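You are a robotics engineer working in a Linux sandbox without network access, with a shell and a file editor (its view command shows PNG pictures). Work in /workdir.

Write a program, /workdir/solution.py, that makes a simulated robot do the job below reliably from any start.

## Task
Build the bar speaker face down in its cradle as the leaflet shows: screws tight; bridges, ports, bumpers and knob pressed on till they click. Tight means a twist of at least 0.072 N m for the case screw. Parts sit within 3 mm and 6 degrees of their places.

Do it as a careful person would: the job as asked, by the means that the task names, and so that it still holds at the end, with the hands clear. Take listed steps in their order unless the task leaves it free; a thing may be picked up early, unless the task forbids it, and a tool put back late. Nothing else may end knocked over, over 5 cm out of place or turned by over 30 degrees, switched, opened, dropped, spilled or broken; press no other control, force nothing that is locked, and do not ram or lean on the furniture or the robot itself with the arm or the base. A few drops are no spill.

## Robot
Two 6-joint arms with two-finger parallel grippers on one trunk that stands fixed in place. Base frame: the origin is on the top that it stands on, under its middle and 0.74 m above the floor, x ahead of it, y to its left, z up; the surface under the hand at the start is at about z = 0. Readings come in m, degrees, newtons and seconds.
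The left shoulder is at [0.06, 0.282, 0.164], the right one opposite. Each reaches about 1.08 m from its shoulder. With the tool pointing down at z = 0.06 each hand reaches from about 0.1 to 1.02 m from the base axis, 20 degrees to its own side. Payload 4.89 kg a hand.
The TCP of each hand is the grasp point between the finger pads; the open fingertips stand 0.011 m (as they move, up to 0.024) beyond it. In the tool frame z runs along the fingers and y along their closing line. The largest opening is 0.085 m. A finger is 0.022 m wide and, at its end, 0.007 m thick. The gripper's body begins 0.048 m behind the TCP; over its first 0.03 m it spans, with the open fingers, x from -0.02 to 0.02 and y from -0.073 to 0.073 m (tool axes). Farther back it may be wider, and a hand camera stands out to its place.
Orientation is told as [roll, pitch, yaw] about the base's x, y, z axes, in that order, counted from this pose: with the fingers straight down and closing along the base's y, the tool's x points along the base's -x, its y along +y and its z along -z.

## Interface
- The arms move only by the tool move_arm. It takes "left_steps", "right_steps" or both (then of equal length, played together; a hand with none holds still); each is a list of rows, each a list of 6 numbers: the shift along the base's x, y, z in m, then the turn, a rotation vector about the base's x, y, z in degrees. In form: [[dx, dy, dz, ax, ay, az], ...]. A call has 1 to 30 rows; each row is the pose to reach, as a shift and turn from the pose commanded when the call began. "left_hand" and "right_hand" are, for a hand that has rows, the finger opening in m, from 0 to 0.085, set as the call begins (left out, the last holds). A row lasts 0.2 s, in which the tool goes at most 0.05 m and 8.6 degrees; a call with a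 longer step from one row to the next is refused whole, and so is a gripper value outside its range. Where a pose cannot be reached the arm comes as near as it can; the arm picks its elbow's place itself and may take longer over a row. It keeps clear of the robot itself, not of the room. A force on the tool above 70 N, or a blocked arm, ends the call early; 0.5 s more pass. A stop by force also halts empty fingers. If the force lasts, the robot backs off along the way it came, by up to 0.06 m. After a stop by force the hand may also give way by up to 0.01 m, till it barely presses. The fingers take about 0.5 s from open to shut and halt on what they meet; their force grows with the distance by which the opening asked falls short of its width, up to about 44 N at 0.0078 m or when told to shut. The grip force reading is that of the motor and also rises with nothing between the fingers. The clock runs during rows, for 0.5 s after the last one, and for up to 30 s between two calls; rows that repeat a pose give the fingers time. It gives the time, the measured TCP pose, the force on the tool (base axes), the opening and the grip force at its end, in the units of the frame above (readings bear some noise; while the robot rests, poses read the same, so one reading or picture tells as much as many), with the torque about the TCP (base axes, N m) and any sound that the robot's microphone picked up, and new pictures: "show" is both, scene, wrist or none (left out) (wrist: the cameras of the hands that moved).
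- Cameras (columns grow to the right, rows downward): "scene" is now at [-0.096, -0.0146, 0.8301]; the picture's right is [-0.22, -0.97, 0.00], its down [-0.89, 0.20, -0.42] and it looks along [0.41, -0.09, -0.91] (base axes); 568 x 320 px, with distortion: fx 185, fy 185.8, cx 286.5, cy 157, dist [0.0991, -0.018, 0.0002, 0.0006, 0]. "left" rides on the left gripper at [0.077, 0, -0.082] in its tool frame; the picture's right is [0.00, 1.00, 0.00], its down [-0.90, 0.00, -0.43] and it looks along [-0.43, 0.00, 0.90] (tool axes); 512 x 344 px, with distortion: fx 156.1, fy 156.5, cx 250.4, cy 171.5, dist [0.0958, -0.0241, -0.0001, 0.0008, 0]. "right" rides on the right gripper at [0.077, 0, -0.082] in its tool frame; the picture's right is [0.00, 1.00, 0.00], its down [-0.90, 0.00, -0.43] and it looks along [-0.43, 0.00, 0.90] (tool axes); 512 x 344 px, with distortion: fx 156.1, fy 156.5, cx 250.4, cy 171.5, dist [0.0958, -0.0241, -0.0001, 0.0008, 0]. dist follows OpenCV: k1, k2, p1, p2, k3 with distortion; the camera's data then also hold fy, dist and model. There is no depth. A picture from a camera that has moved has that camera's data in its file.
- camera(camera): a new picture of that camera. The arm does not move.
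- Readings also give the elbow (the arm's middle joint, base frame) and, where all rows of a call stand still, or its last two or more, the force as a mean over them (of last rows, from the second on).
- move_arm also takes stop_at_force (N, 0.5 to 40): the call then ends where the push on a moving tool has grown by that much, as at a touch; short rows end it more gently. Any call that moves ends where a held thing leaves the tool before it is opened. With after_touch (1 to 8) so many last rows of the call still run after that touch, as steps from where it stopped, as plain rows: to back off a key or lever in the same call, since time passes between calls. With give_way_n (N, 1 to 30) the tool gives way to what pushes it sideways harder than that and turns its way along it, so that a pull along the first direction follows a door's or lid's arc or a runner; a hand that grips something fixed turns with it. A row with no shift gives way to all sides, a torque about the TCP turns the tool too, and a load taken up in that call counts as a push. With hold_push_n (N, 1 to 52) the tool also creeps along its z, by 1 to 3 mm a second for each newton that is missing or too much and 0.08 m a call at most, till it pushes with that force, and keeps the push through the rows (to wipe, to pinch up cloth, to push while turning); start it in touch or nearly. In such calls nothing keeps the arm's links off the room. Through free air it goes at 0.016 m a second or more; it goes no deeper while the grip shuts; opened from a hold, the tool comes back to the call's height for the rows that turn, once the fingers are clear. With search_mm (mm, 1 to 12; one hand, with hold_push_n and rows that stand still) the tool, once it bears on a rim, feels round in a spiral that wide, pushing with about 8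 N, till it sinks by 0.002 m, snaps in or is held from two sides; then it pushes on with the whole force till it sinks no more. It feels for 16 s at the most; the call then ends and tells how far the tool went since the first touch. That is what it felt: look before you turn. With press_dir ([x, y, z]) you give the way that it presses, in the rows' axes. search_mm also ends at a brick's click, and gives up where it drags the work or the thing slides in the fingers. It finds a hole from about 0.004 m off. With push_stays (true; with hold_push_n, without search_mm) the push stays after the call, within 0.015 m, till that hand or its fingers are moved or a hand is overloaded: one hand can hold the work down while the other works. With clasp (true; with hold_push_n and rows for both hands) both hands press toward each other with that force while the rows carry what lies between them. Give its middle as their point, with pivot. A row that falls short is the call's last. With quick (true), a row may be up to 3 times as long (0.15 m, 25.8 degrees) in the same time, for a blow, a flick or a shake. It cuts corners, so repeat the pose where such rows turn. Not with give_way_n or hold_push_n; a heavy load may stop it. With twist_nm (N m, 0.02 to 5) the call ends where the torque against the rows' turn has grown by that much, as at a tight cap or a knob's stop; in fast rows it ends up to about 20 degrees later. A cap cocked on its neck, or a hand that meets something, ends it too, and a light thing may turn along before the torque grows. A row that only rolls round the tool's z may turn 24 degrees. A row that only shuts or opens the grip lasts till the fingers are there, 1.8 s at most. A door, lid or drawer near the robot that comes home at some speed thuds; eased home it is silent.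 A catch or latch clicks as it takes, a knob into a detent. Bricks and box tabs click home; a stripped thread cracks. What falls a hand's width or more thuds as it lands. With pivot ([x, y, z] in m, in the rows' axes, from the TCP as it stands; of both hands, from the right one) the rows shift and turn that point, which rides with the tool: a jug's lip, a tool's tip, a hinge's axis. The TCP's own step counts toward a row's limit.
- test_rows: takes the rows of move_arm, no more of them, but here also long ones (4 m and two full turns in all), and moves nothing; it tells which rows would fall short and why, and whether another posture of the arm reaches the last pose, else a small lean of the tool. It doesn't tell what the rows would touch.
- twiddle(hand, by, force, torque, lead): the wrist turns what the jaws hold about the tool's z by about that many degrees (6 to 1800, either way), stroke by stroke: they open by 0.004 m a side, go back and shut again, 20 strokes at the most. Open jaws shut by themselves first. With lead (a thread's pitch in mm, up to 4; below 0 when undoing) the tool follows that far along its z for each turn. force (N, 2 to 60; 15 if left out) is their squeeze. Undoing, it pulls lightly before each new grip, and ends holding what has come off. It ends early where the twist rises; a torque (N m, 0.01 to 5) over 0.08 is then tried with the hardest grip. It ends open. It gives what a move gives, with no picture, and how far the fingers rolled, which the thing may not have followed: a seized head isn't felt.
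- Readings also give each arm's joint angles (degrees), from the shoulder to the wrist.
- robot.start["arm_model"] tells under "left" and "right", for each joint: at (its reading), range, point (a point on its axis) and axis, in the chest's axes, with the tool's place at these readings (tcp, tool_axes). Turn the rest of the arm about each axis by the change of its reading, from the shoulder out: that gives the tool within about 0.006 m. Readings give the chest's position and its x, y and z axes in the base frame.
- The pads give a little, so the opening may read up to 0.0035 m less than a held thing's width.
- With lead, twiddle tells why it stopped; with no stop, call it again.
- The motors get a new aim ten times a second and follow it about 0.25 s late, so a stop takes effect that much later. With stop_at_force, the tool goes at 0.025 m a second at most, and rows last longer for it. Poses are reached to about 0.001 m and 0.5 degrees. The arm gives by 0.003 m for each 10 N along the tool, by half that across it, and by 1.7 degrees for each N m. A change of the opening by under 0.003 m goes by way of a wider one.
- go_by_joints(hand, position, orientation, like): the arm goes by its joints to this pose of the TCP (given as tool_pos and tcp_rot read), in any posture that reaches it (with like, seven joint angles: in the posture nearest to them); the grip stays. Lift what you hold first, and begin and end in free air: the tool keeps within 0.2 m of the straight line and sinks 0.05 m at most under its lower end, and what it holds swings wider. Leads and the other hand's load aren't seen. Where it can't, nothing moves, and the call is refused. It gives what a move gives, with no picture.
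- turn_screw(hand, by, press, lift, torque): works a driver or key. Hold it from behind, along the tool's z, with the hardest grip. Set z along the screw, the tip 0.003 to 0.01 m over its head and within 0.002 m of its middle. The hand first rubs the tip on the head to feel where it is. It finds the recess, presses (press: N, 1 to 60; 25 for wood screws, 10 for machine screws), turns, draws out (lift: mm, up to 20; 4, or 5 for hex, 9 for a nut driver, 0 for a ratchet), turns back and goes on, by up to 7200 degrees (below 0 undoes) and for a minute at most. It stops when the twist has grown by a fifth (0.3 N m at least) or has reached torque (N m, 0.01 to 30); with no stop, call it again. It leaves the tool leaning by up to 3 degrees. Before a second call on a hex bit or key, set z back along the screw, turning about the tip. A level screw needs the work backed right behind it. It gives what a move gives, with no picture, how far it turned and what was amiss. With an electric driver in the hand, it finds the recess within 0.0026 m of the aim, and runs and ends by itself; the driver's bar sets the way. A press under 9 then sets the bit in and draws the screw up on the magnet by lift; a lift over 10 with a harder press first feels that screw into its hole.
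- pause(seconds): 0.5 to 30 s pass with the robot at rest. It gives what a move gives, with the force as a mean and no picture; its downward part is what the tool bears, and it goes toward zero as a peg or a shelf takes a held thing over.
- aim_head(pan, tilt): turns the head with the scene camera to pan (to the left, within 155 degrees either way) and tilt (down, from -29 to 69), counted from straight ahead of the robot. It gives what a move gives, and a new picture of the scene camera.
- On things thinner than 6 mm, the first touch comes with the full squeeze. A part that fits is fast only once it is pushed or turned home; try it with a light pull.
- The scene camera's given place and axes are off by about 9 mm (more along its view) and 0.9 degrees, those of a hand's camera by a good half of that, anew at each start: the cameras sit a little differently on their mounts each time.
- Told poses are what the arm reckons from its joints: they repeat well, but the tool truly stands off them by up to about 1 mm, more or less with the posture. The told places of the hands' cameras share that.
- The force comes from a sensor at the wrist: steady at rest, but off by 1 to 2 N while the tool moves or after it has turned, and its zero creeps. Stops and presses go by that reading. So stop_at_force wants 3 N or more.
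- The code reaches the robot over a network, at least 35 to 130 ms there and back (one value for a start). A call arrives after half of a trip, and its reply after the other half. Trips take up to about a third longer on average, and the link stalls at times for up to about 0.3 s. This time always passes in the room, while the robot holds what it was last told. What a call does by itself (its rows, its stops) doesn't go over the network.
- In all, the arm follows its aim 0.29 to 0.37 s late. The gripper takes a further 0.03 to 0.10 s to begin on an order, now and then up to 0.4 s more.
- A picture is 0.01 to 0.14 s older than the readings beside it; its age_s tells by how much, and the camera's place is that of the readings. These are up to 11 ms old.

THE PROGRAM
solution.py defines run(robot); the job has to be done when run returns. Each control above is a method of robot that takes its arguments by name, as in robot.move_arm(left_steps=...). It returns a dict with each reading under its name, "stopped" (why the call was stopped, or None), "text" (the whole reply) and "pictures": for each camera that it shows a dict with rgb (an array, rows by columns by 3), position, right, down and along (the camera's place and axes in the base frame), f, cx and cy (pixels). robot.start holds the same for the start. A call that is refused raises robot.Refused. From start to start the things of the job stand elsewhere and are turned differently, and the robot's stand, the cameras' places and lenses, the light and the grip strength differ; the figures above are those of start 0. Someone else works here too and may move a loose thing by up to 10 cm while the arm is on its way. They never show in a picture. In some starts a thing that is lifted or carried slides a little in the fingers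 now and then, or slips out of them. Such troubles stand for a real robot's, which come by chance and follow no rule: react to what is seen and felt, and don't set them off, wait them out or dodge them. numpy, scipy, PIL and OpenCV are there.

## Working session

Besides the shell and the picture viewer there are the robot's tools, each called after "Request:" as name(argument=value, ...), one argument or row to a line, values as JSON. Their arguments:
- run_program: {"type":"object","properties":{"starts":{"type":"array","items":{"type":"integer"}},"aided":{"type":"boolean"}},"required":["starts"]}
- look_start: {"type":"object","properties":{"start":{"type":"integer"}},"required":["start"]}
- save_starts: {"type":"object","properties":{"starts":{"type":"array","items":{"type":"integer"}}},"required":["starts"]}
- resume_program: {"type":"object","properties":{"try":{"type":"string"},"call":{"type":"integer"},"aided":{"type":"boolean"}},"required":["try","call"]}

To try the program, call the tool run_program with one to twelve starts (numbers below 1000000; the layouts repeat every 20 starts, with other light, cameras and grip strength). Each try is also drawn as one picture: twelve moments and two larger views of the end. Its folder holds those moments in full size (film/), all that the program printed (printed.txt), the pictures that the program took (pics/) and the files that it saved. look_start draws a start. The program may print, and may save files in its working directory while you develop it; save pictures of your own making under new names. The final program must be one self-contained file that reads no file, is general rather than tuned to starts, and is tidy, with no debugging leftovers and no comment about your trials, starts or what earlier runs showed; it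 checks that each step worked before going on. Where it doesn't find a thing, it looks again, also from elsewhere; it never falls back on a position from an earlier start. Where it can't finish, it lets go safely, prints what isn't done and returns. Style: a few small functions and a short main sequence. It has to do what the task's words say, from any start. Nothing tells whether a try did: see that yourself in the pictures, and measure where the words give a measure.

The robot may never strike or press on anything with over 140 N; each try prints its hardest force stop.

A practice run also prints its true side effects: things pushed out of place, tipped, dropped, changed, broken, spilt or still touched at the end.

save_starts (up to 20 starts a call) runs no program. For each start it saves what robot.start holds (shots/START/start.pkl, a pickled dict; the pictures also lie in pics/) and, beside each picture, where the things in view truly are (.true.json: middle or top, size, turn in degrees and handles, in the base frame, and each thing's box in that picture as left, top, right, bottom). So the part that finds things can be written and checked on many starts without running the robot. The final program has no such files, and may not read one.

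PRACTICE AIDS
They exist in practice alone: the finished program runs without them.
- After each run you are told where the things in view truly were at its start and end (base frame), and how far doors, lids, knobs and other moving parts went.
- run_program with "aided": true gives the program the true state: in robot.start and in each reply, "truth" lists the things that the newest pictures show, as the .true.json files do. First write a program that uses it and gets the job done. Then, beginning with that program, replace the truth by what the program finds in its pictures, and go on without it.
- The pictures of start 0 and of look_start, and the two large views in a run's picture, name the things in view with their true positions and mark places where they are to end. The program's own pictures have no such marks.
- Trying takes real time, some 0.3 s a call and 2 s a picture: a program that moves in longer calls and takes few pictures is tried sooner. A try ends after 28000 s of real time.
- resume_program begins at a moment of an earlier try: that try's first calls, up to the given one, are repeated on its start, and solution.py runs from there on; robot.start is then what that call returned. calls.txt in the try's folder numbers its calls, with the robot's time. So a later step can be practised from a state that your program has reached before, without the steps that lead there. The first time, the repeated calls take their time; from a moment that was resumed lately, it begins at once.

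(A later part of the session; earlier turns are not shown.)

```bash
cd /workdir && cat src/40_arm.py src/50_bench.py
```

```text
# ---------------------------------------------------------------- arms
# The hand's frame has its origin at the TCP, z up the fingers, y along their closing line and the camera at -x.

TRAVEL = 125.0          # height of the TCP at which hand and load clear all but the leaflet
HIGH = 330.0            # at which they clear that too
LOW = 100.0             # and down to which an empty hand may go
CAMERA = frame(-77, 0, 82, 154.5, 0, 90)
WRIST = np.array([0.0, 0.0, 242.0])
SHOULDER_OFFSET = 134.0
NEAREST, FARTHEST = 258.0, 880.0    # of the wrist from the arm's own axis
TWIST_LIMIT = 165.0
DOWN = [0, 0, -1]


def hand_solids(gap):
    return gripper_solids(gap) + [Solid(-65, 0, 66, 115, 70, 46), Solid(0, 0, 78, 140, 106), Solid(0, 0, 140, 200, 106)]


@cache
def hand_points(gap):
    points = skeleton(hand_solids(gap))
    return np.vstack([points[points[:, 2] < 20], points[points[:, 2] > 20][::3]])


def is_under_collar(hand):
    return tilt(hand) > 40 and distance(COLLARS, hand[:3, 3]) < 45


def above(hand, height):
    """Straight up from a pose of the hand, or from under a collar back along the fingers."""
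    return hand @ frame(z=1.5 * height) if is_under_collar(hand) else raised(hand, height)


class Arm:
    """One arm with its gripper and camera; both arms share one dict of the newest readings."""

    def __init__(self, robot, side, readings):
        self.robot, self.side, self.readings = robot, side, readings
        self.sign = 1 if side == "left" else -1
        self.axis = np.array([60.0, self.sign * 420.0])
        self.hub, self.parked = frame(*self.around(350, 0), 200), frame(*self.around(450, 100), 300, yaw=self.sign * 100)
        self.parked_limbs = self.limbs(self.parked)[:5]
        self.mount, self.offset = CAMERA, np.zeros(3)
        self.clicks = self.knocks = 0

    def read(self, name):
        return np.array(self.readings[f"{self.side}_{name}"], float)

    @property
    def pose(self):
        return frame(*self.read("tool_pos") * 1000 + self.offset, *self.read("tcp_rot"))

    @property
    def gap(self):
        return float(self.read("finger_gap")) * 1000

    def around(self, radius, bearing):
        """A place seen from the arm's own axis; the bearing counts from straight ahead outward."""
        return self.axis + radius * np.array([np.cos(np.radians(bearing)), self.sign * np.sin(np.radians(bearing))])

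    def span(self, pose):
        return apply(pose, WRIST)[:2] - self.axis

    def heading(self, pose):
        x, y = self.span(pose)
        return np.degrees(np.arctan2(y, x) + self.sign * np.arcsin(min(1, SHOULDER_OFFSET / np.hypot(x, y))))

    def twist(self, pose):
        """About how far the last joint is turned at this pose."""
        return wrap(angles(pose)[2] - self.heading(pose))

    def in_range(self, pose):
        return NEAREST <= np.linalg.norm(self.span(pose)) <= FARTHEST and abs(self.twist(pose)) < TWIST_LIMIT - 10

    def limbs(self, pose):
        """Balls (x, y, z, radius) along each link of the arm, from its foot to its wrist."""
        foot = frame(*self.axis, yaw=self.heading(pose)) @ np.diag([1, -self.sign, 1, 1])
        hand = inverse(foot) @ pose
        wrist = apply(hand, WRIST)
        x, _, z = wrist - 100 * unit(np.cross((0, 1, 0), hand[:3, 2]))
        reach = np.hypot(x, z - 164)
        rise = np.arctan2(z - 164, x) + np.arccos(min(1, (425 ** 2 + reach ** 2 - 392 ** 2) / (2 * 425 * reach)))
        elbow = [(425 * np.cos(rise), y, 164 + 425 * np.sin(rise)) for y in (138, 7)]
        joints = apply(foot, [(0, 0, 0), (0, 0, 164), (0, 155, 164), *elbow, (x, 0, z), (x, SHOULDER_OFFSET, z), wrist])
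        joints = np.c_[joints, (76, 86, 76, 55, 50, 48, 45, 45)]
        return np.linspace(joints[:-1], joints[1:], 9, axis=1)

    def rows(self, poses):
        now = self.pose
        turns = Rotation.from_matrix([p[:3, :3] @ now[:3, :3].T for p in poses]).as_rotvec(degrees=True)
        for before, turn in zip(turns, turns[1:]):
            if np.linalg.norm(turn - before) > 180:
                turn -= 360 * unit(turn)
        return np.c_[[(p[:3, 3] - now[:3, 3]) / 1000 for p in poses], turns].tolist()

    def play(self, poses, gap=None, **options):
        """One call of move_arm through these poses."""
        if gap is not None:
            options[f"{self.side}_hand"] = float(np.clip(gap, 0, 85)) / 1000
        try:
            reply = self.robot.move_arm(**{f"{self.side}_steps": self.rows(poses)}, **options)
        except self.robot.Refused as refusal:
            raise Trouble(f"a move was refused: {refusal}") from refusal
        self.readings.update(reply)
        self.clicks += len(re.findall("snap|click", "".join(re.findall("heard:.*", reply["text"]))))
        return reply

    def way(self, start, end, step=44.0):
        """Poses from start to end that keep off the arm's own axis and within the last joint's range."""
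        a, b = (np.r_[p[:3, 3], angles(p)[:2], self.heading(p) + self.twist(p)] for p in (start, end))
        nearest = min(NEAREST + 15, *(np.linalg.norm(self.span(p)) for p in (start, end)))
        turn = np.hypot(np.linalg.norm(b[3:5] - a[3:5]), abs(b[5] - a[5]) + abs(b[3] - a[3]))
        count = int(max(np.linalg.norm(b[:3] - a[:3]) / step, turn / 8.0)) + 1
        while True:
            poses = [frame(*values) for values in np.linspace(a, b, count + 1)]
            for pose in poses:
                span = self.span(pose)
                pose[:2, 3] += unit(span) * max(0, nearest - np.linalg.norm(span))
            if np.linalg.norm(np.diff([p[:3, 3] for p in poses], axis=0), axis=1).max() < 48:
                return poses[1:]
            count += 1

    def can_follow(self, route, then):
        route = [pose for pose in route[:-1] if apart(pose, self.pose) > 1] + route[-1:]
        stride = len(route) // (30 - len(then)) + 1
        tests = (self.rows(route[-1 - first::-stride][::-1] + list(then)) for first in range(stride))
        return all("fall short" not in self.robot.test_rows(**{f"{self.side}_steps": rows})["text"] for rows in tests)

    def follow(self, poses, gap=None, rest=0):
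        poses = poses + poses[-1:] * rest
        for first in range(0, len(poses), 29):
            reply = self.play(poses[max(0, first - 1):first + 29], gap)
            self.knocks += bool(reply["stopped"]) and "left the tool" not in reply["stopped"]
            if reply["stopped"] or "out of reach" in reply["text"]:
                raise Trouble(f"the {self.side} arm stopped: {reply['stopped'] or 'out of reach'}")

    def move(self, pose, gap=None, step=44.0, rest=0):
        self.follow(self.way(self.pose, pose, step), gap, rest)

    def feel_down(self, pose, slowly, step=2.0):
        """Goes down to the pose or until it meets something, the last stretch slowly; tells how far above it ended."""
        for goal, length, force in ((above(pose, slowly), 4.5, 6), (pose, step, 4)):
            if goal is pose or self.pose[2, 3] > goal[2, 3] + 2:
                self.play(self.way(self.pose, goal, length)[:30], stop_at_force=force)
        return self.pose[2, 3] - pose[2, 3]

    def feel(self, point):
        """Shuts the fingers and feels for the top of something at this point; tells how much higher it is."""
        pose = frame(*point, yaw=angles(self.pose)[2]) @ frame(z=fingertip(0))
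        self.move(at_height(pose, max(self.pose[2, 3], pose[2, 3] + 15)))
        self.grip(0)
        return self.feel_down(raised(pose, -4), 10) - 4

    def grip(self, gap):
        self.play([self.pose] * 2, gap)

    def press(self, force, **options):
        """Pushes down where the hand stands."""
        self.play([self.pose] * 4, hold_push_n=force, press_dir=DOWN, **options)

    def look(self):
        picture = self.robot.camera(camera=self.side)["pictures"][self.side]
        return View(picture, self.mount, self.pose, self.gap)


def camera_at(x, y, z, yaw, pitch=0.0):
    """The hand's pose that puts its camera at this place."""
    return frame(x, y, z, 0, pitch, yaw) @ frame(*-CAMERA[:3, 3])


# ---------------------------------------------------------------- the bench

class Bench:
    """What is known of the bench and of the things on it."""

    def __init__(self):
        self.built, self.loose, self.tall = [], [], []
        self.homes = {}         # where the front housing and the rear shell first lay
        self.wall = np.inf
        self.on_mat = None
        self.bare = np.zeros(BENCH.shape[:2], bool)

    def find_bounds(self, views):
        """The mat, the wall behind it and the leaflet on it."""
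        bare, seen = chart(views, [MAT])
        mat = BENCH[cv2.morphologyEx(np.uint8(2 * bare > seen), cv2.MORPH_OPEN, np.ones((7, 7))) > 0]
        on_mat = np.all((BENCH >= mat.min(0)) & (BENCH <= mat.max(0)), -1)
        leaflet = find_leaflet(views, on_mat)
        if not leaflet:
            raise Trouble("the leaflet was not found")
        self.tall, self.wall = [leaflet], mat[:, 0].max()
        self.on_mat = on_mat & (gap_to(self.tall, BENCH + (0, 0, 1)) > 0) & (distance(STAND, BENCH + (0, 0, 1)) > 10)

    @property
    def known(self):
        return self.tall + self.built + [t for t in self.loose if t.sure]

    def take_in(self, views, sure=False):
        """Notes the loose parts that the views show."""
        self.bare |= chart(views, [MAT])[0] > 0
        wanted = [kind for kind in HALVES if all(t.kind is not kind for t in self.built + self.loose)]
        free = self.on_mat & (gap_to([t for t in self.loose if t.kind is SHELL], BENCH + (0, 0, 1)) > 10)
        for half in find_halves(views, wanted, free):
            self.loose.append(half)
            self.homes.setdefault(half.kind, half.pose)
        large = self.tall + self.built + [t for t in self.loose if t.kind in HALVES]
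        self.note(find_small_parts(views, large), sure)
        self.note(find_screws(views, large + [t for t in self.loose if t.kind in SMALL_PARTS]), sure)

    def note(self, found, sure):
        for new in found:
            old = [t for t in self.loose if apart(t.pose, new.pose) < 16]
            if self.on_mat[cell_of(new.pose)] and not any(t.sure and (t.kind is new.kind or tilt(t.pose) > 1) for t in old):
                self.loose = [t for t in self.loose if t not in old] + [Thing(new.kind, new.pose, sure and new.sure)]

    def leads(self, kind, views, centre, radius):
        """Places in this circle where a part of this kind may have got to."""
        glimpsed = [t.middle for t in self.loose if t.kind is kind and not t.sure and np.linalg.norm(t.middle - centre) < radius]
        cells = self.on_mat & (self.bare | (gap_to(self.built + self.loose, BENCH + (0, 0, 1)) < 16))
        odd = odd_places(kind, views, self.known, cells & (np.linalg.norm(BENCH - centre, axis=-1) < radius), 5)
        places = glimpsed + [place for place in odd if all(np.linalg.norm(place - other) > 20 for other in glimpsed)]
        return sorted(places, key=lambda place: np.linalg.norm(place - centre))

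    def identify(self, kind, place, views):
        """Notes how a new part lies, if close views of the place show one; tells whether it is of this kind."""
        cells, known = np.linalg.norm((BENCH - place)[..., :2], axis=-1) < kind.size / 2 + 20, self.known
        kinds = {kind, *(t.kind for t in self.loose if not t.sure and t.kind is not SCREW and gap_to([t], place) < 8)}
        self.loose = [t for t in self.loose if t.sure or t.kind is not kind or np.linalg.norm(t.middle - place) > 1]
        if not views:
            return False
        spots = [place, *odd_places(kind, views, known, cells, 1)]
        best = max((s for spot, guess in itertools.product(spots, kinds) for s in sightings_at(spot, guess, views, known)),
                   key=lambda s: s.score)
        thing = Thing(best.kind, best.pose)
        log("identify", kind.name, "" if best.kind is kind else "AS " + best.kind.name, place.round(), len(views), "score %.2f" % best.score, thing.middle.round(1), "tilt %.0f" % tilt(best.pose))
        if best.score < 0 or gap_to(known, thing.middle) < 0:
            return False
        self.loose = [thing] + [t for t in self.loose if t.sure or gap_to([thing], t.middle) > 14]
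        return best.kind is kind

    def obstacles(self, pose):
        """Points on all that stands near this place, known or not."""
        things = self.built + self.loose
        unknown = BENCH[self.on_mat & ~self.bare & (np.linalg.norm(BENCH - pose[:3, 3], axis=-1) < 140)]
        unknown = unknown[gap_to(things, unknown + (0, 0, 1)) > 16]
        points = np.vstack([apply(t.pose, t.kind.points) for t in things] + [unknown + (0, 0, z) for z in (10, 30)])
        return points[np.linalg.norm(points - pose[:3, 3], axis=1) < 200]

    def room(self, points):
        """How far each of the points is from the wall and the leaflet."""
        return np.minimum(self.wall - points[:, 0], gap_to(self.tall, points))

    def free_places(self, near):
        """Places with bare mat all around, the roomy and near ones first."""
        free = self.on_mat & self.bare & (gap_to(self.loose + self.built[:1], BENCH + (0, 0, 1)) > 0)
        room = cv2.distanceTransform(np.uint8(free), cv2.DIST_L2, 5)[::6, ::6] * CELL_SIZE
        places, room = BENCH[::6, ::6][room > 40], room[room > 40]
        return places[np.argsort(np.linalg.norm(places - near, axis=1) - 8 * np.minimum(room, 65))]
```

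```bash
cd /workdir && cat src/60_worker.py src/70_handling.py
```

```text
# ---------------------------------------------------------------- getting about

ROOM, LEAST_ROOM = 12.0, 4.0
LOAD_LEEWAY = 3.0       # a held part may come so much closer to things than the hand
HOVER = 45.0
MOTOR_CAPS = 1.55       # how far they stand out of the wrist, in radii of its links
CLUTTER = 65.0          # about how high the things on the mat get

# Where the camera goes to look over the bench: distance and bearing from the arm's axis, height and pitch.
FIRST_SURVEY = [(300, -85, 260, 20), (290, -38, 260, 20), (290, 10, 260, 20), (290, 58, 260, 20),
                (400, 25, 280, 0), (370, -5, 280, -5), (410, -32, 280, 0)]
CLOSER_SURVEY = [(400, -75, 220, 5), (220, -105, 220, 30), (220, -60, 220, 30), (220, -15, 220, 30), (220, 35, 220, 30),
                 (340, 40, 220, 10), (470, 15, 230, 5), (540, 0, 240, 5), (540, -16, 240, 5), (560, -30, 240, 5),
                 (400, -15, 220, 10), (480, -50, 230, 5)]

# The height of the TCP and the pitches of the hand, the best first, for looking at one place.
WIDELY, CLOSELY = (145, (25, 0, -25, 45)), (LOW, (-25, 0, 25, 45))


@dataclass
class Load:
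    kind: Kind
    pose: np.ndarray        # in the hand's frame
    width: float
    origin: np.ndarray      # where it was picked up
    rest: Lie               # how it can be set down


class Worker:
    """The robot at the bench: one arm works while the other is parked."""

    def __init__(self, robot):
        readings = dict(robot.start)
        self.arms = [Arm(robot, side, readings) for side in ("right", "left")]
        self.arm = None
        self.load = None
        self.misses = []        # poses of the hand at which a grip has failed
        self.bench = Bench()

    def room(self, arm, pose, load=None):
        """How far the hand, its wrist and its load keep off the wall, the leaflet and the rest of the robot."""
        limbs, other = arm.limbs(pose), self.arms[arm is self.arms[0]]
        wrist = np.vstack([limbs[4, 4:], *limbs[5:]])
        bulk = np.vstack([wrist, balls(apply(pose, hand_points(round(load.width) if load else 85)))])
        if load:
            bulk = np.vstack([bulk, balls(apply(pose @ load.pose, load.kind.points[::3]), -LOAD_LEEWAY)])
        fixed = np.minimum(self.bench.room(bulk[:, :3]) - MOTOR_CAPS * bulk[:, 3], distance(STAND + COLLARS, bulk[:, :3]) - bulk[:, 3])
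        return min(fixed.min(), np.min(wrist[:, 2] - wrist[:, 3]) - CLUTTER,
                   gap_between(bulk, np.vstack([*limbs[:3], *other.parked_limbs])))

    def room_over(self, arm, pose, load=None):
        """The least room at this pose and on the way up from it; none if it is out of the arm's range."""
        if not arm.in_range(pose):
            return 0.0
        way_up = pose, above(pose, 20), above(pose, HOVER), at_height(above(pose, HOVER), TRAVEL)
        return min(self.room(arm, p, load) for p in way_up)

    def routes(self, arm, start, goal, load):
        """The ways with room to the goal: straight, along a lane in front of the leaflet, or high over everything."""
        out = above(start, HOVER) if is_under_collar(start) else start
        room = min(ROOM, *(self.room(arm, at_height(p, max(p[2, 3], LOW)), load) - 2 for p in (out, goal)))
        ways = [(TRAVEL, [])]
        for cradle, ahead in itertools.product(self.bench.built[:1], (0, 40, 80)):
            x, y = cradle.pose[:2, 3] + (ahead, 0)
            turn = [(x, y, start), (x, y, goal)]
            ways += [(TRAVEL, turn), (TRAVEL, [(x + 40, start[1, 3], start)] + turn)]
        ways += [(TRAVEL + 15, places) for _, places in ways] if load else [(LOW, [])]
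        ways += [(HIGH, []), (HIGH, [(*arm.hub[:2, 3], pose) for pose in (start, goal)])]
        for room, (height, places) in itertools.product((room, room / 2), ways):
            up, over = (at_height(pose, max(pose[2, 3], height)) for pose in (out, goal))
            stops = [start, out, up, *(frame(x, y, height, yaw=angles(pose)[2]) for x, y, pose in places), over, goal]
            route = [pose for a, b in zip(stops, stops[1:]) if a is not b for pose in arm.way(a, b)]
            if all(pose[2, 3] < min(height, TRAVEL) - 1 or self.room(arm, pose, load) > room for pose in route):
                yield route

    def travel(self, goal, gap=None, then=()):
        """Goes to the goal if it and the poses after it can be reached; tells whether it did."""
        arm = self.arm
        if arm.in_range(goal) and self.room(arm, goal, self.load) > LEAST_ROOM:
            for route in self.routes(arm, arm.pose, goal, self.load):
                if arm.can_follow(route, then):
                    clear = next((k for k, pose in enumerate([arm.pose] + route[:-1]) if pose[2, 3] > LOW - 5), 0)
                    if gap is not None and clear:       # low down the fingers would push against things
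                        arm.follow(route[:clear])
                        route = route[clear - 1:]
                    arm.follow(route, gap, rest=1)
                    return True
        return False

    def use(self, arm):
        if arm is not self.arm:
            if self.arm:
                if not self.travel(self.arm.hub):
                    raise Trouble(f"the {self.arm.side} arm finds no way back")
                self.arm.move(self.arm.parked)
            self.arm = arm
            if arm:
                arm.move(arm.hub)

    def look_from(self, poses):
        return [self.arm.look() for pose in poses if self.room(self.arm, pose) > ROOM and self.travel(pose, 85)]

    def survey(self, stations):
        arm = self.arm
        return self.look_from(camera_at(*arm.around(radius, bearing), z, arm.sign * bearing, pitch)
                              for radius, bearing, z, pitch in stations)

    def calibrate(self):
        """Finds the cradle, and how the camera really sits on the hand by looking at the cradle from all sides."""
        arm = self.arm
        views = self.look_from([camera_at(280, 0, 330, 0, 15)])
        cradle = find_cradle(views)
        x, y = cradle[:2, 3]
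        ahead = self.look_from([camera_at(x - 10, y, 250, 0, -20)])
        near = x, y + arm.sign * 127
        heading = arm.heading(frame(*near))
        yaws = heading + np.clip(np.sort(wrap(np.arange(45, 360, 90) - heading)), -150, 150)
        views += self.look_from([frame(x, y - arm.sign * 100, TRAVEL, yaw=-arm.sign * 90)] + [frame(*near, 150, yaw=a) for a in yaws])
        for yaw in yaws[::-1]:
            arm.move(frame(*near, 75, yaw=yaw), rest=1)
            views.append(arm.look())

        def place(values):
            arm.mount = CAMERA @ frame(*values[:6])
            for view in views + ahead:
                view.pose = view.hand @ arm.mount
            return cradle @ frame(*values[6:8], yaw=values[8])

        found = fit(CRADLE, place, [6, 6, 6, 0.6, 0.6, 0.6, 10, 10, 2], views, (16, 12, 8, 5, 3, 1.5, 1.5))
        log("calibrated", arm.side, found.values, found.support)
        if found.support < 0.6:
            raise Trouble("the cradle was not found")
        self.bench.built = self.bench.built or [Thing(CRADLE, turned(found.pose, 180 * (found.pose[0, 1] < 0)))]
        arm.offset = (self.bench.built[0].pose - found.pose)[:3, 3]
        return views[:1] + ahead

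    def get_ready(self):
        for arm in self.arms:
            for pose in (at_height(arm.pose, HIGH), at_height(arm.hub, HIGH), arm.parked):
                arm.move(pose)
        views = []
        for arm in self.arms:
            self.use(arm)
            views += self.calibrate() + self.survey(FIRST_SURVEY)
        self.bench.find_bounds(views)
        self.bench.take_in(views, sure=True)
        if sum(t.kind is SCREW for t in self.bench.known) < len(SCREW_PLACES):      # later the work may hide one
            self.follow_leads(SCREW, views, self.bench.built[0].pose[:3, 3], 240)

    def stations(self, arm, place, height, pitches):
        """Poses of the hand from which its camera sees the place, one for each side that has room."""
        for bearing in range(0, 360, 45):
            for pitch, twist in itertools.product(pitches, (0, 45, -45, 90, -90, 135, -135)):
                pose = frame(0, 0, height, 0, pitch, arm.heading(frame(*place)) + twist)
                x, y, z = (pose @ CAMERA)[:3, 3] - place
                pose = frame(*apply(frame(-x, -y, yaw=bearing), (z / 2, 0, 0))) @ pose
                right, down, depth = apply(inverse(pose @ CAMERA), place)
                if abs(right) < 0.8 * depth and -0.7 * depth < down < 0.05 * depth and self.room_over(arm, pose) > ROOM:
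                    yield pose
                    break

    def views_of(self, place, way):
        choices = [(arm, list(self.stations(arm, place, *way))) for arm in self.arms]
        arm, poses = max(choices, key=lambda choice: min(len(choice[1]), 5) + 1.5 * (choice[0] is self.arm))
        self.use(arm)
        return self.look_from(poses[::1 + len(poses) // 6])

    def follow_leads(self, kind, views, centre, radius):
        """Looks closely at what in this circle may be a new part of this kind; tells whether there is one."""
        leads = self.bench.leads(kind, views, centre, radius)
        return any(self.bench.identify(kind, place, self.views_of(place, CLOSELY)) for place in leads)

    def look_for(self, kind, views, centre, radius):
        before = len(self.bench.known)
        if views:
            self.bench.take_in(views)
        return len(self.bench.known) > before if kind in HALVES else self.follow_leads(kind, views, centre, radius)

    def look_around(self, kind, *places):
        """Looks for a part that has gone, around one place after the other."""
        return any(self.look_for(kind, self.views_of(place, WIDELY), place, 220) for place in np.multiply(places, (1, 1, 0)))

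    def find(self, kind):
        """A loose part of this kind; looks over the bench again if none is known."""
        arms = sorted(self.arms, key=lambda arm: arm is not self.arm)
        surveys = [([], self.arm), *itertools.product((CLOSER_SURVEY, FIRST_SURVEY), arms)]
        while not (things := [t for t in self.bench.loose if t.kind is kind and t.sure]):
            if not surveys:
                raise Trouble(f"no {kind.name} was found")
            stations, arm = surveys.pop(0)
            log("survey for", kind.name, arm.side, len(stations))
            self.use(arm)
            self.look_for(kind, self.survey(stations), self.arm.pose[:3, 3], np.inf)
        return things[0]


# ---------------------------------------------------------------- picking up and setting down

RELEASE = 4.0                   # how much wider than a part the fingers open to let it go
LEAST_SPARE = 5.0               # and to come for it where there is little room
FULL_LEAN = 60                  # of a hand that grips a toppled part to right it

# How the hand comes, in the part's frame, and its load once it has shut: fingers that come askew turn the part.
Hold = namedtuple("Hold", "cost arm opening reach load final")


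def hand_on(grip, lean):
    """The hand's pose in the part's frame; a leaning hand grips with the lower corners of its pads."""
    corner = np.sign(lean)
    return frame(grip.x, grip.y, grip.tip, yaw=grip.yaw) @ frame(2 * corner, pitch=lean) @ frame(-11 * corner, 0, fingertip(grip.width))


def crowding(worker, arm, pose, load, obstacles):
    """A cost for coming close to other things, to the robot itself, to the ends of the arm's range and to a miss."""
    room, gap = worker.room_over(arm, pose, load), load.width if load else 85
    if room < LEAST_ROOM:
        return np.inf
    clearance = distance(hand_solids(gap), apply(inverse(pose), obstacles)).min(initial=99)
    grounded = apply(pose, hand_points(round(gap)))[:, 2].min() < -0.2
    strain = abs(arm.twist(pose)) / 90 + np.linalg.norm(arm.span(pose)) / 150
    misses = sum(apart(pose, miss) < 20 and pose[:3, 1] @ miss[:3, 1] > 0.9 for miss in worker.misses)
    return 2 * max(0, 5 - clearance) + 50 * (clearance < 1 or grounded) + max(0, 25 - room) ** 2 / 40 + strain + 25 * misses


def toppled_grips(kind, lie):
    """Grips on a part that lies so, each with a lean and the tilt to which it rights the part."""
    pose = kind.resting((0, 0, 0), 0, lie)
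    across, z = np.ptp(apply(pose, kind.points)[:, 1]), apply(pose, kind.waist)[2]
    tip, height = max(0.6, z - 12), 23 if kind in HALVES else kind.points[:, 2].max()
    if across > 85:
        x = apply(pose, (0, 0, height / 2))[0]
        return [(Grip(x, 0, 2 * z - 0.75 * height, yaw, height), 0, lie.tilt / 2) for yaw in (90, -90)]
    righting = Grip((z - tip) / np.tan(np.radians(FULL_LEAN)) - 4.5, 0, tip, 0, across)
    lifting = [Grip(x, 0, tip, yaw, across, 45 + abs(x)) for yaw in (0, 180) for x in (0, -6, 6)]
    lifting += [Grip(0, 0, tip, yaw, height, 45) for yaw in (90, 270) if lie == ON_SIDE]
    return [(righting, FULL_LEAN, max(0, lie.tilt - kind.roll)), *itertools.product(lifting, kind.leans, [lie.tilt])]


def hands_on(thing):
    """Each grip and lean, with the hand's pose in the part's frame and how the part can be set down."""
    kind = thing.kind
    if is_toppled(thing.pose):
        lie = max(kind.toppled, key=lambda lie: kind.resting((0, 0, 0), 0, lie)[2, :3] @ thing.pose[2, :3])
        for grip, lean, rest in toppled_grips(kind, lie):
            yield grip, lean, inverse(kind.resting((0, 0, 0), 0, lie)) @ hand_on(grip, lean), Lie(rest, lie.spin)
    else:
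        for grip, lean in itertools.product(kind.grips, kind.leans):
            yield grip, lean, hand_on(grip, lean), UPRIGHT


def holds_for(worker, thing, targets):
    """The ways to grip a part, wherever it lies; from a final one it can be set on one of the targets."""
    kind, toppled = thing.kind, is_toppled(thing.pose)
    turns = [0] if toppled and tilt(thing.pose) < 150 and kind is not MESH else range(0, 360, kind.period or 15)
    skews = [0, 15, -15, 30, -30] if kind is BRIDGE and not toppled else [0]
    if kind is MESH and thing.middle[2] > 4.5:      # only flat on the mat can it be felt which way up it is
        targets = []
    for arm, (grip, lean, hand, rest) in itertools.product(worker.arms, hands_on(thing)):
        load = Load(kind, inverse(hand), grip.width, thing.pose, rest)
        final = (grip.final and not rest.tilt and (lean == 0 or kind is SCREW)
                 and any(worker.room_over(arm, target @ hand, load) > ROOM for target in targets))
        for turn, skew, spare in itertools.product(turns, skews, (kind.spare, LEAST_SPARE)):
            opening = (grip.width + 22 * abs(np.sin(np.radians(skew)))) / np.cos(np.radians(skew)) + spare
            if opening < 90:
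                cost = grip.cost + (abs(lean) + abs(skew)) / 5 + 20 * (skew != 0 or not final)
                cost += 2 * (arm is not worker.arm) + 1.5 * (kind.spare - spare)
                reach = frame(yaw=turn) @ frame(grip.x, yaw=skew) @ frame(-grip.x) @ hand
                yield Hold(cost, arm, min(85, opening), reach, load, final and skew == 0)


def best_first(worker, thing, holds):
    """The holds for which there is room, by their own cost and that of their crowding."""
    obstacles, weighed = worker.bench.obstacles(thing.pose), []
    foreign = obstacles[gap_to([thing], obstacles) > 0.5]
    for hold in sorted(holds, key=lambda h: h.cost):
        while weighed and weighed[0].cost < hold.cost:
            yield weighed.pop(0)
        pose, coming = thing.pose @ hold.reach, replace(hold.load, pose=inverse(hold.reach), width=hold.opening)
        hidden = covered(worker.bench.built, thing.middle[None], (over(thing, hold.reach) @ CAMERA)[:3, 3])[0]
        jaws = [Solid(0, 0, -fingertip(hold.load.width), 0, 22, hold.opening)]
        caught = np.any(distance(jaws, apply(inverse(pose), foreign)) < 0)
        cost = hold.cost + 30 * hidden + 50 * caught + crowding(worker, hold.arm, pose, coming, obstacles)
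        if cost < np.inf:
            weighed = sorted(weighed + [hold._replace(cost=cost)], key=lambda h: h.cost)
    yield from weighed


def over(thing, hand):
    """Where the hand starts to go down on a part."""
    return thing.pose @ raised(hand, HOVER) if 3 < tilt(thing.pose) < 55 else above(thing.pose @ hand, HOVER)


def approach(worker, thing, targets):
    """Brings a hand over the part; gives the hold that it is set for."""
    for hold in best_first(worker, thing, holds_for(worker, thing, targets)):
        pose, load = thing.pose @ hold.reach, hold.load
        onward = (route for target in targets for route in worker.routes(hold.arm, pose, target @ inverse(load.pose), load))
        if thing.kind not in HALVES or load.rest.tilt or any(onward):
            worker.use(hold.arm)
            then = [over(thing, hold.reach), pose, at_height(above(pose, HOVER), TRAVEL)]
            if any(worker.travel(at_height(pose @ frame(z=back), TRAVEL), load.width + 50, then) for back in (70, 0)):
                log("hold", thing.kind.name, thing.pose[:2, 3].round(), hold.arm.side, "cost %.1f" % hold.cost, angles(pose)[1:].round(), hold.final)
                return hold
    worker.bench.loose.sort(key=lambda t: t is thing)
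    raise Trouble(f"the {thing.kind.name} is out of reach")


def look_again(worker, thing, support):
    """Notes the exact place of a part; if it has gone, looks around for it."""
    view = worker.arm.look()
    worker.bench.bare |= chart([view], [MAT])[0] > 0
    found = fit_level(thing.kind, thing.pose, [view], others=worker.bench.built)
    log("seen", thing.kind.name, found.values, "sup %.2f" % found.support)
    if found.support < support or apart(found.pose, thing.pose) > 7:
        lose_track(worker, thing)
    thing.pose = found.pose


def lose_track(worker, thing):
    worker.bench.loose.remove(thing)
    worker.look_around(thing.kind, thing.middle)
    raise Trouble(f"the {thing.kind.name} is not where it was")


def is_holding(arm, width):
    return max(0.75 * width - 1, width - 4.5) < arm.gap < width + 1.5 and arm.read("grasp_force") > 3


def check_way_up(arm, mesh):
    """A mesh disc looks much the same from both sides, but upside down its middle stands higher."""
    start = frame(*mesh.pose[:2, 3], LOW, yaw=angles(arm.pose)[2])
    arm.move(start)
    height = arm.feel(apply(mesh.pose, MESH_FLOOR))
    arm.move(start)
    log("mesh floor", height)
    if height > 2.2:
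        mesh.pose = mesh.pose @ frame(z=6, roll=180)
        raise Trouble("the mesh disc lies upside down")


def pick_up(worker, thing, targets):
    """Grips a part; tells whether it can go to one of the targets in this hold."""
    _, arm, opening, reach, load, final = approach(worker, thing, targets)
    look_again(worker, thing, 0.3)
    if final and thing.kind is MESH:
        check_way_up(arm, thing)
    arm.move(over(thing, reach), load.width + 50, rest=1)
    look_again(worker, thing, 0.4)
    arm.grip(opening)
    is_down = arm.feel_down(thing.pose @ reach, 5) < 2.5
    if is_down:
        arm.grip(load.width - thing.kind.squeeze)
    log("gripped" if is_down else "MET SOMETHING", arm.gap, arm.read("grasp_force"))
    if not is_down or not is_holding(arm, load.width):
        arm.grip(opening)
        log("MISSED")
        worker.misses.append(arm.pose)
        lose_track(worker, thing)
    x, _, z = (inverse(arm.pose) @ thing.pose @ reach)[:3, 3]
    worker.load = replace(load, pose=frame(x, 0, z) @ load.pose)
    worker.bench.loose.remove(thing)
    worker.bench.bare |= gap_to([thing], BENCH + (0, 0, 1)) < 16
    log("in hand", in_hand(worker.load, arm.look()))
    return final


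def in_hand(load, view):
    pads = frame(z=5 - fingertip(load.width))
    found = fit(load.kind, lambda v: view.hand @ pads @ frame(v[0], v[1], v[2], 0, v[3], v[4]) @ inverse(pads) @ load.pose, [2, 1, 2, 4, 1], [view])
    return found.values.round(1), round(found.support, 2)


def carry(worker, targets):
    """Brings the load over the handiest of the targets; gives that one, or None if there is no way."""
    hand, obstacles = inverse(worker.load.pose), worker.bench.obstacles(targets[0])
    released = replace(worker.load, width=worker.load.width + RELEASE)
    costs = [crowding(worker, worker.arm, target @ hand, released, obstacles) for target in targets]
    for cost, target in sorted(zip(costs, targets), key=lambda pair: pair[0]):
        pose = target @ hand
        if cost < np.inf and worker.travel(raised(pose, HOVER), then=[pose, pose @ frame(z=HOVER)]):
            return target
    return None


def let_go(worker):
    arm, load = worker.arm, worker.load
    pose = arm.pose @ load.pose
    arm.grip(load.width + RELEASE)
    worker.load = None
    arm.move(arm.pose @ frame(z=HOVER), step=20)
    return pose


def free_targets(worker):
    """For one free place after the other, the poses there that suit the load; a long part goes back where it lay."""
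    arm, load, bench = worker.arm, worker.load, worker.bench
    if load.kind in HALVES:
        home = bench.homes[load.kind]
        yield [load.kind.resting(home[:3, 3], angles(home)[2] + yaw, load.rest) for yaw in (90, -90)]
        return
    lift = max(0, -apply(load.kind.resting((0, 0, 0), 0, load.rest) @ inverse(load.pose), hand_points(round(load.width)))[:, 2].min())
    for place in bench.free_places(np.r_[arm.around(400, -30), 0]):
        if np.linalg.norm(place[:2] - arm.axis) > NEAREST + 40 and place[0] < bench.built[0].pose[0, 3] + 140:
            yaws = range(0, 360, 30)
            if load.rest.tilt:
                hand, obstacles = hand_on(Grip(0, 0, 1, 0, 0), FULL_LEAN), bench.obstacles(frame(*place))
                yaws = [yaw for yaw in yaws if crowding(worker, arm, frame(*place, yaw=yaw) @ hand, None, obstacles) < 8]
            if yaws:
                yield [load.kind.resting(place + (0, 0, lift), yaw, load.rest) for yaw in yaws]


def set_aside(worker):
    """Sets the load on a free place where it is easy to grip."""
    arm, load = worker.arm, worker.load
    for targets in free_targets(worker):
        target = carry(worker, targets)
        if target is not None:
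            arm.feel_down(raised(target @ inverse(load.pose), -4), 10)
            pose = frame(*(let_go(worker) - target)[:2, 3]) @ target
            log("set aside", target[:2, 3], load.rest)
            if is_toppled(load.origin):
                worker.look_around(load.kind, apply(pose, load.kind.waist))
            else:
                worker.bench.loose.insert(0, Thing(load.kind, pose))
            return
    raise Trouble(f"there is no free place for the {load.kind.name}")


def clear_around(worker, thing):
    """Takes a close neighbour away from a part on which a grip has failed."""
    points = apply(thing.pose, thing.kind.points)
    close = [t for t in worker.bench.loose if t is not thing and t.sure and t.kind not in HALVES and gap_to([t], points).min() < 20]
    if close and any(gap_to([thing], miss[:3, 3]) < 30 for miss in worker.misses):
        pick_up(worker, close[len(worker.misses) % len(close)], [])
        set_aside(worker)


def recover(worker):
    """Frees the hand after a trouble, and looks for a part that has slipped out of it."""
    arm, load = worker.arm, worker.load
    if load and not is_holding(arm, load.width):
        log("LOST", load.kind.name, load.origin[:2, 3], arm.pose[:3, 3], arm.gap)
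        arm.grip(load.width)
        worker.load = None
        here, back = arm.pose[:3, 3], (load.origin - arm.pose)[:3, 3]
        worker.look_around(load.kind, here + 60 * unit(back), here + 0.8 * back)
    elif load:
        set_aside(worker)
```

```bash
cd /workdir && cat src/80_build.py src/90_main.py; cat dev/e12.py; cat dev/e32.py
```

```text
# ---------------------------------------------------------------- building

# Where a part sits on its host, the point of it that the fingertips press on, whether it clicks,
# and how far above its place it is let go because the fingers have no room to follow.
Seat = namedtuple("Seat", "kind host place z top clicks early", defaults=[False, 0])

STEPS = [
    Seat(HOUSING, CRADLE, (0, 0), 12, (-30, 0, 2.5)),
    *(Seat(MESH, HOUSING, place, 2.5, MESH_FLOOR, early=10) for place in DRIVER_PLACES),
    *(Seat(DRIVER, HOUSING, place, 8.5, (0, 0, 24)) for place in DRIVER_PLACES),
    *(Seat(BRIDGE, HOUSING, place, 33, (0, 0, 8), True) for place in DRIVER_PLACES),
    Seat(BOARD, HOUSING, (38, 0), 9, (-13, 6, 19.5)),
    Seat(CELL, HOUSING, (-30, 0), 2.5, (0, 0, 19)),
    Seat(SHELL, HOUSING, (0, 0), 23.4, (-5, 0, 38)),
    *(Seat(SCREW, SHELL, place, 11.5, (0, 0, 20), early=4) for place in SCREW_PLACES),
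    *(Seat(BUMPER, SHELL, place, 22.3, (0, 0, 12), True) for place in BUMPER_PLACES),
    *(Seat(PORT, SHELL, place, 8.3, (0, 0, 22), True) for place in PORT_PLACES),
    Seat(KNOB, SHELL, KNOB_PLACE, 24.3, (0, 0, 15), True),
]

REGRIPS = 6
SEATED = 2.0            # how far above its place a part may feel
HEAD_WIDTH, HEAD_HEIGHT = 9.0, 4.0
OFF_HEAD = 16.0         # the opening that clears a screw's head
TURNING_GRIP = 31.0     # N; with this the fingers slip on a tight screw before its thread suffers
BEARING_PUSH = 50.0     # N; and so they do with this push on its head
TIGHT, TOO_TIGHT = 0.072, 0.18      # N m
PECKS = [(0.6 * np.sqrt(k + 0.8), 137.5 * k) for k in range(1, 21)]     # where to try for a screw's hole


def bring(worker, seat, host):
    """Fetches a part and holds it over its seat; gives the pose that it is to have there."""
    step = 45 if seat.kind in (SCREW, BUMPER, PORT, KNOB) else seat.kind.period or 180
    targets = [host.pose @ frame(*seat.place, seat.z, yaw=yaw) for yaw in range(0, 360, step)]
    target = None
    for _ in range(REGRIPS):
        thing = worker.find(seat.kind)
        clear_around(worker, thing)
        if pick_up(worker, thing, targets):
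            target = carry(worker, targets)
            break
        set_aside(worker)
    if target is None:
        raise Trouble(f"the {seat.kind.name} cannot be brought to its seat")
    view = worker.arm.look()
    log("at seat", in_hand(worker.load, view), worker.arm.gap, angles(view.hand)[2].round())
    if host.kind is SHELL:
        others = [Thing(seat.kind, view.hand @ worker.load.pose)] + [t for t in worker.bench.built if t is not host]
        found = fit(SHELL, lambda v: host.pose @ frame(v[0], v[1], yaw=v[2]), [1.5, 1.5, 0.4], [view], (4, 2.5, 1.5), others)
        log("host", found.values, float(found.support))
        if found.support > 0.6:
            return found.pose @ inverse(host.pose) @ target
    return target


def lower(worker, seat, target):
    """Feels the load into its seat."""
    arm, clicks = worker.arm, worker.arm.clicks
    goal = raised(target @ inverse(worker.load.pose), seat.early)

    def is_in():
        return arm.clicks > clicks or arm.pose[2, 3] < goal[2, 3] + SEATED or not is_holding(arm, worker.load.width)

    arm.feel_down(raised(goal, 0 if seat.early else -5), *{HOUSING: [43], SHELL: [43], SCREW: [14, 1.0]}.get(seat.kind, [22]))
    log("touch", (arm.pose - goal)[:3, 3], arm.clicks - clicks)
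    if seat.kind is SCREW:
        for radius, bearing in PECKS:       # dragged over the shell it would tip in the fingers
            if not is_in():
                spot = frame(*apply(frame(yaw=bearing), (radius, 0, 0))) @ goal
                arm.follow([raised(arm.pose, 2.5), at_height(spot, arm.pose[2, 3] + 2.5)])
                arm.feel_down(spot, 20, 1.0)
                log("peck", radius, bearing, (arm.pose - goal)[:3, 3])
    else:
        for options in ({}, {"search_mm": 4}):
            if not is_in():
                arm.press(12, **options)
                log("press", options, (arm.pose - goal)[:3, 3], arm.clicks - clicks)
    if not is_in():
        raise Trouble(f"the {seat.kind.name} did not go in")


def press_home(arm, seat, target, clicks):
    """Presses on a part that was let go till it is down or has clicked; tells how far above its place it is."""
    height = arm.feel(apply(target, seat.top))
    level = arm.pose[2, 3] - height
    for force in (15, 30, 48):
        if height > -3 and (arm.clicks == clicks if seat.clicks else height > SEATED and force < 20):
            arm.press(force)
            height = arm.pose[2, 3] - level
            log("pressed", force, height)
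    log("top", height, arm.clicks - clicks)
    arm.move(raised(arm.pose, 20))
    return height


def take_back(worker, arm, load, hand):
    """Grips again a part that was let go at this pose of the hand."""
    worker.use(arm)
    if worker.travel(raised(hand, HOVER), load.width + RELEASE + 2):
        arm.feel_down(hand, 15)
        arm.grip(load.width - load.kind.squeeze)
        worker.load = load


def has_fallen_in(worker, seat, host):
    """Whether a part that has slipped lies well in a seat out of which the fingers could not take it."""
    target = host.pose @ frame(*seat.place, seat.z)
    for thing in worker.bench.loose:
        if seat.early and thing.kind is seat.kind and apart(thing.pose, target) < 3 and tilt(thing.pose) < 15:
            stand_over(worker, target)
            if abs(press_home(worker.arm, seat, target, worker.arm.clicks)) < SEATED:
                worker.bench.loose.remove(thing)
                worker.bench.built.append(Thing(seat.kind, target))
                return True
    return False


def install(worker, seat):
    host = next(t for t in worker.bench.built if t.kind is seat.host)
    if has_fallen_in(worker, seat, host):
        return
    target = bring(worker, seat, host)
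    arm, load, clicks = worker.arm, worker.load, worker.arm.clicks
    lower(worker, seat, target)
    hand = arm.pose
    let_go(worker)
    if seat.kind is SCREW:
        stand_over(worker, target)
    height = press_home(worker.arm, seat, target, clicks)
    if not -3 < height < SEATED + 0.5 or seat.clicks and arm.clicks == clicks:
        take_back(worker, arm, load, hand)
        raise Trouble(f"the {seat.kind.name} does not sit in its place")
    worker.bench.built.append(Thing(seat.kind, target))


def stand_over(worker, screw):
    """Brings an upright hand over a screw, wound back as far as there is room; gives the yaws of its stroke."""
    spot = frame(*screw[:3, 3] + (0, 0, 35))
    arms = sorted(worker.arms, key=lambda arm: arm is not worker.arm)
    for (first, last), arm in itertools.product([(152, -152), (152, -40), (40, -152), (96, -96), (60, -60)], arms):
        yaws = arm.heading(spot) + np.linspace(first, last, int((first - last) / 23.5) + 2)
        arc = [turned(spot, yaw) for yaw in yaws]
        if all(worker.room_over(arm, pose) > ROOM for pose in arc):
            worker.use(arm)
            if worker.travel(raised(arc[0], 30), then=arc):
                return yaws
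    raise Trouble("there is no room to turn the screw")


def stroke(arm, arc, gap, **options):
    """Grips a screw's head, turns it along the arc, lets go and goes back; tells whether its twist ended the turn."""
    stopped = arm.play(arc[:1] * 3 + arc, gap, **options)["stopped"]
    arm.grip(OFF_HEAD)
    reached = np.argmin([abs(arm.twist(pose) - arm.twist(arm.pose)) for pose in arc])
    arm.follow(arm.way(arm.pose, arc[reached]) + arc[:reached][::-1])
    return bool(stopped) and "torque" in stopped


def run_down(arm, arc):
    """Turns a screw with the fingertips until its head meets the shell."""
    arm.move(arc[0], 0, rest=5)
    gap = HEAD_WIDTH * max(0, 1 - TURNING_GRIP / max(1, arm.read("grasp_force")))
    log("run down", arm.side, len(arc), float(arm.read("grasp_force")))
    for turns in np.arange(0, 8.5, (arm.twist(arc[0]) - arm.twist(arc[-1])) / 360):
        stroke(arm, arc, gap)
        if turns > 4.5:
            arm.grip(0)
            if stroke(arm, [turned(arc[0], -1.5 * k) for k in range(9)], 0, twist_nm=0.6 * TIGHT):
                log("down after", turns)
                return


def bear_and_turn(arm, head):
    """Pushes on a screw's head with the shut fingers and turns till they slip; tells the twist that is left."""
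    arm.move(raised(head, 1))
    arm.press(BEARING_PUSH)
    arc = [turned(arm.pose, -6 * k) for k in range(20)]
    stopped = arm.play(arc, hold_push_n=BEARING_PUSH, press_dir=DOWN, twist_nm=TOO_TIGHT)["stopped"]
    twist = arm.read("moment")[2]
    arm.move(raised(arm.pose, 25))
    log("bear", twist, arm.read("moment")[2], stopped and stopped[:60])
    return TOO_TIGHT if stopped and "torque" in stopped else twist - arm.read("moment")[2]


def tighten(worker, seat):
    """Tightens the screw that was set in last."""
    screw = worker.bench.built[-1].pose
    yaws = stand_over(worker, screw)
    arm = worker.arm
    arm.grip(OFF_HEAD)
    arm.feel_down(raised(arm.pose, -34), 12, 1.2)
    hole = np.r_[screw[:2, 3], arm.pose[2, 3] - fingertip(OFF_HEAD)]
    run_down(arm, [frame(*hole + (0, 0, fingertip(HEAD_WIDTH) + 0.4), yaw=yaw) for yaw in yaws])
    height = arm.feel(hole + (0, 0, HEAD_HEIGHT))
    log("head", height)
    if abs(height) < 1.5:
        head, twists = arm.pose, []
        for _ in range(8):
            twists.append(bear_and_turn(arm, head))
            if len(twists) > 1 and min(twists[-2:]) > TIGHT:
                log("twist", np.round(twists, 2))
                print(f"A screw is down and withstands {twists[-1]:.2f} N m.")
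                return
    raise Trouble(f"the {seat.kind.name} is not tight")


# ---------------------------------------------------------------- the job

def insist(worker, step, seat, attempts=7):
    """Does a step, starting it afresh after each trouble."""
    for left in reversed(range(attempts)):
        try:
            log("=====", step.__name__, seat.kind.name)
            if left < attempts - 1:
                recover(worker)
            return step(worker, seat)
        except Trouble as trouble:
            log("TROUBLE", trouble)
            if not left or worker.arm.knocks > 1:
                raise


def withdraw(worker):
    """Sets down what the hand still holds and parks the arm."""
    try:
        if worker.arm:
            recover(worker)
        worker.use(None)
    except Trouble as trouble:
        print(f"The hand is not clear: {trouble}")


def run(robot):
    worker, steps = Worker(robot), list(STEPS)
    try:
        worker.get_ready()
        while steps:
            insist(worker, install, steps[0])
            if steps[0].kind is SCREW:
                insist(worker, tighten, steps[0], 2)
            steps.pop(0)
        print("The speaker is built.")
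    except (Trouble, robot.Refused) as trouble:
        print(f"Stopped because {trouble}. Not done: {', '.join(seat.kind.name for seat in steps)}.")
    withdraw(worker)
_run = run
def run(robot):
    try: _run(Spy(robot))
    except Exception: log('CRASH', traceback.format_exc()); print('CRASH')

import os
_follow = Arm.follow
def run(robot):
    worker = Worker(Spy(robot)); rng = np.random.default_rng(int(os.getcwd().split('start')[-1])); n = [0]
    def follow(arm, poses, gap=None, rest=0):
        load = worker.load
        ks = [k for k in range(2, len(poses) - 1) if load and gap_to(worker.bench.built[:1], poses[k][:3, 3] * (1, 1, 0) + (0, 0, 5)) < 0]
        if ks and sys._getframe(1).f_code.co_name == 'travel' and n[0] < 1 and rng.random() < (0.15 if load.kind in HALVES else 0.4 if load.kind in (SCREW, BUMPER, PORT, KNOB) else 0.22):
            n[0] += 1; k = int(rng.choice(ks[:6]))
            _follow(arm, poses[:k]); arm.play(poses[k:k + 2], load.width + 5); arm.grip(load.width - load.kind.squeeze)
            raise Trouble('INJECTED')
        _follow(arm, poses, gap, rest)
    Arm.follow = follow
    def truth(kind): return [(*(np.array(t['centre']) * 1000).round().astype(int).tolist(), t['tilt']) for t in _T['truth'] if t['name'].split()[-1] == kind.name.split()[-1] and 'centre' in t]
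    try:
        worker.get_ready()
        x, y, _ = apply(worker.bench.tall[0].pose, (130, -170, 0)); _T['tag'] = 'leaflet'
        if os.getcwd().endswith('180'): worker.use(worker.arms[0]); worker.look_from([camera_at(x, y, 230, 0, -35), camera_at(x - 20, y, 230, 0, -25)])
        _T['tag'] = ''
        for seat in STEPS:
            n[0] = 0
            try:
                insist(worker, install, seat, 4)
                if n[0]: worker.arm.look(); log('NOTE done', truth(seat.kind))
            except Trouble as t:
                log('NOTE GAVE UP', t, truth(seat.kind)); print('GAVE UP', t)
                if seat.kind in HALVES or worker.arm.knocks > 1: break
                try: recover(worker)
                except Trouble as t: log('NOTE STUCK', t); break
        withdraw(worker)
    except Exception: log('CRASH', traceback.format_exc()); print('CRASH')
```

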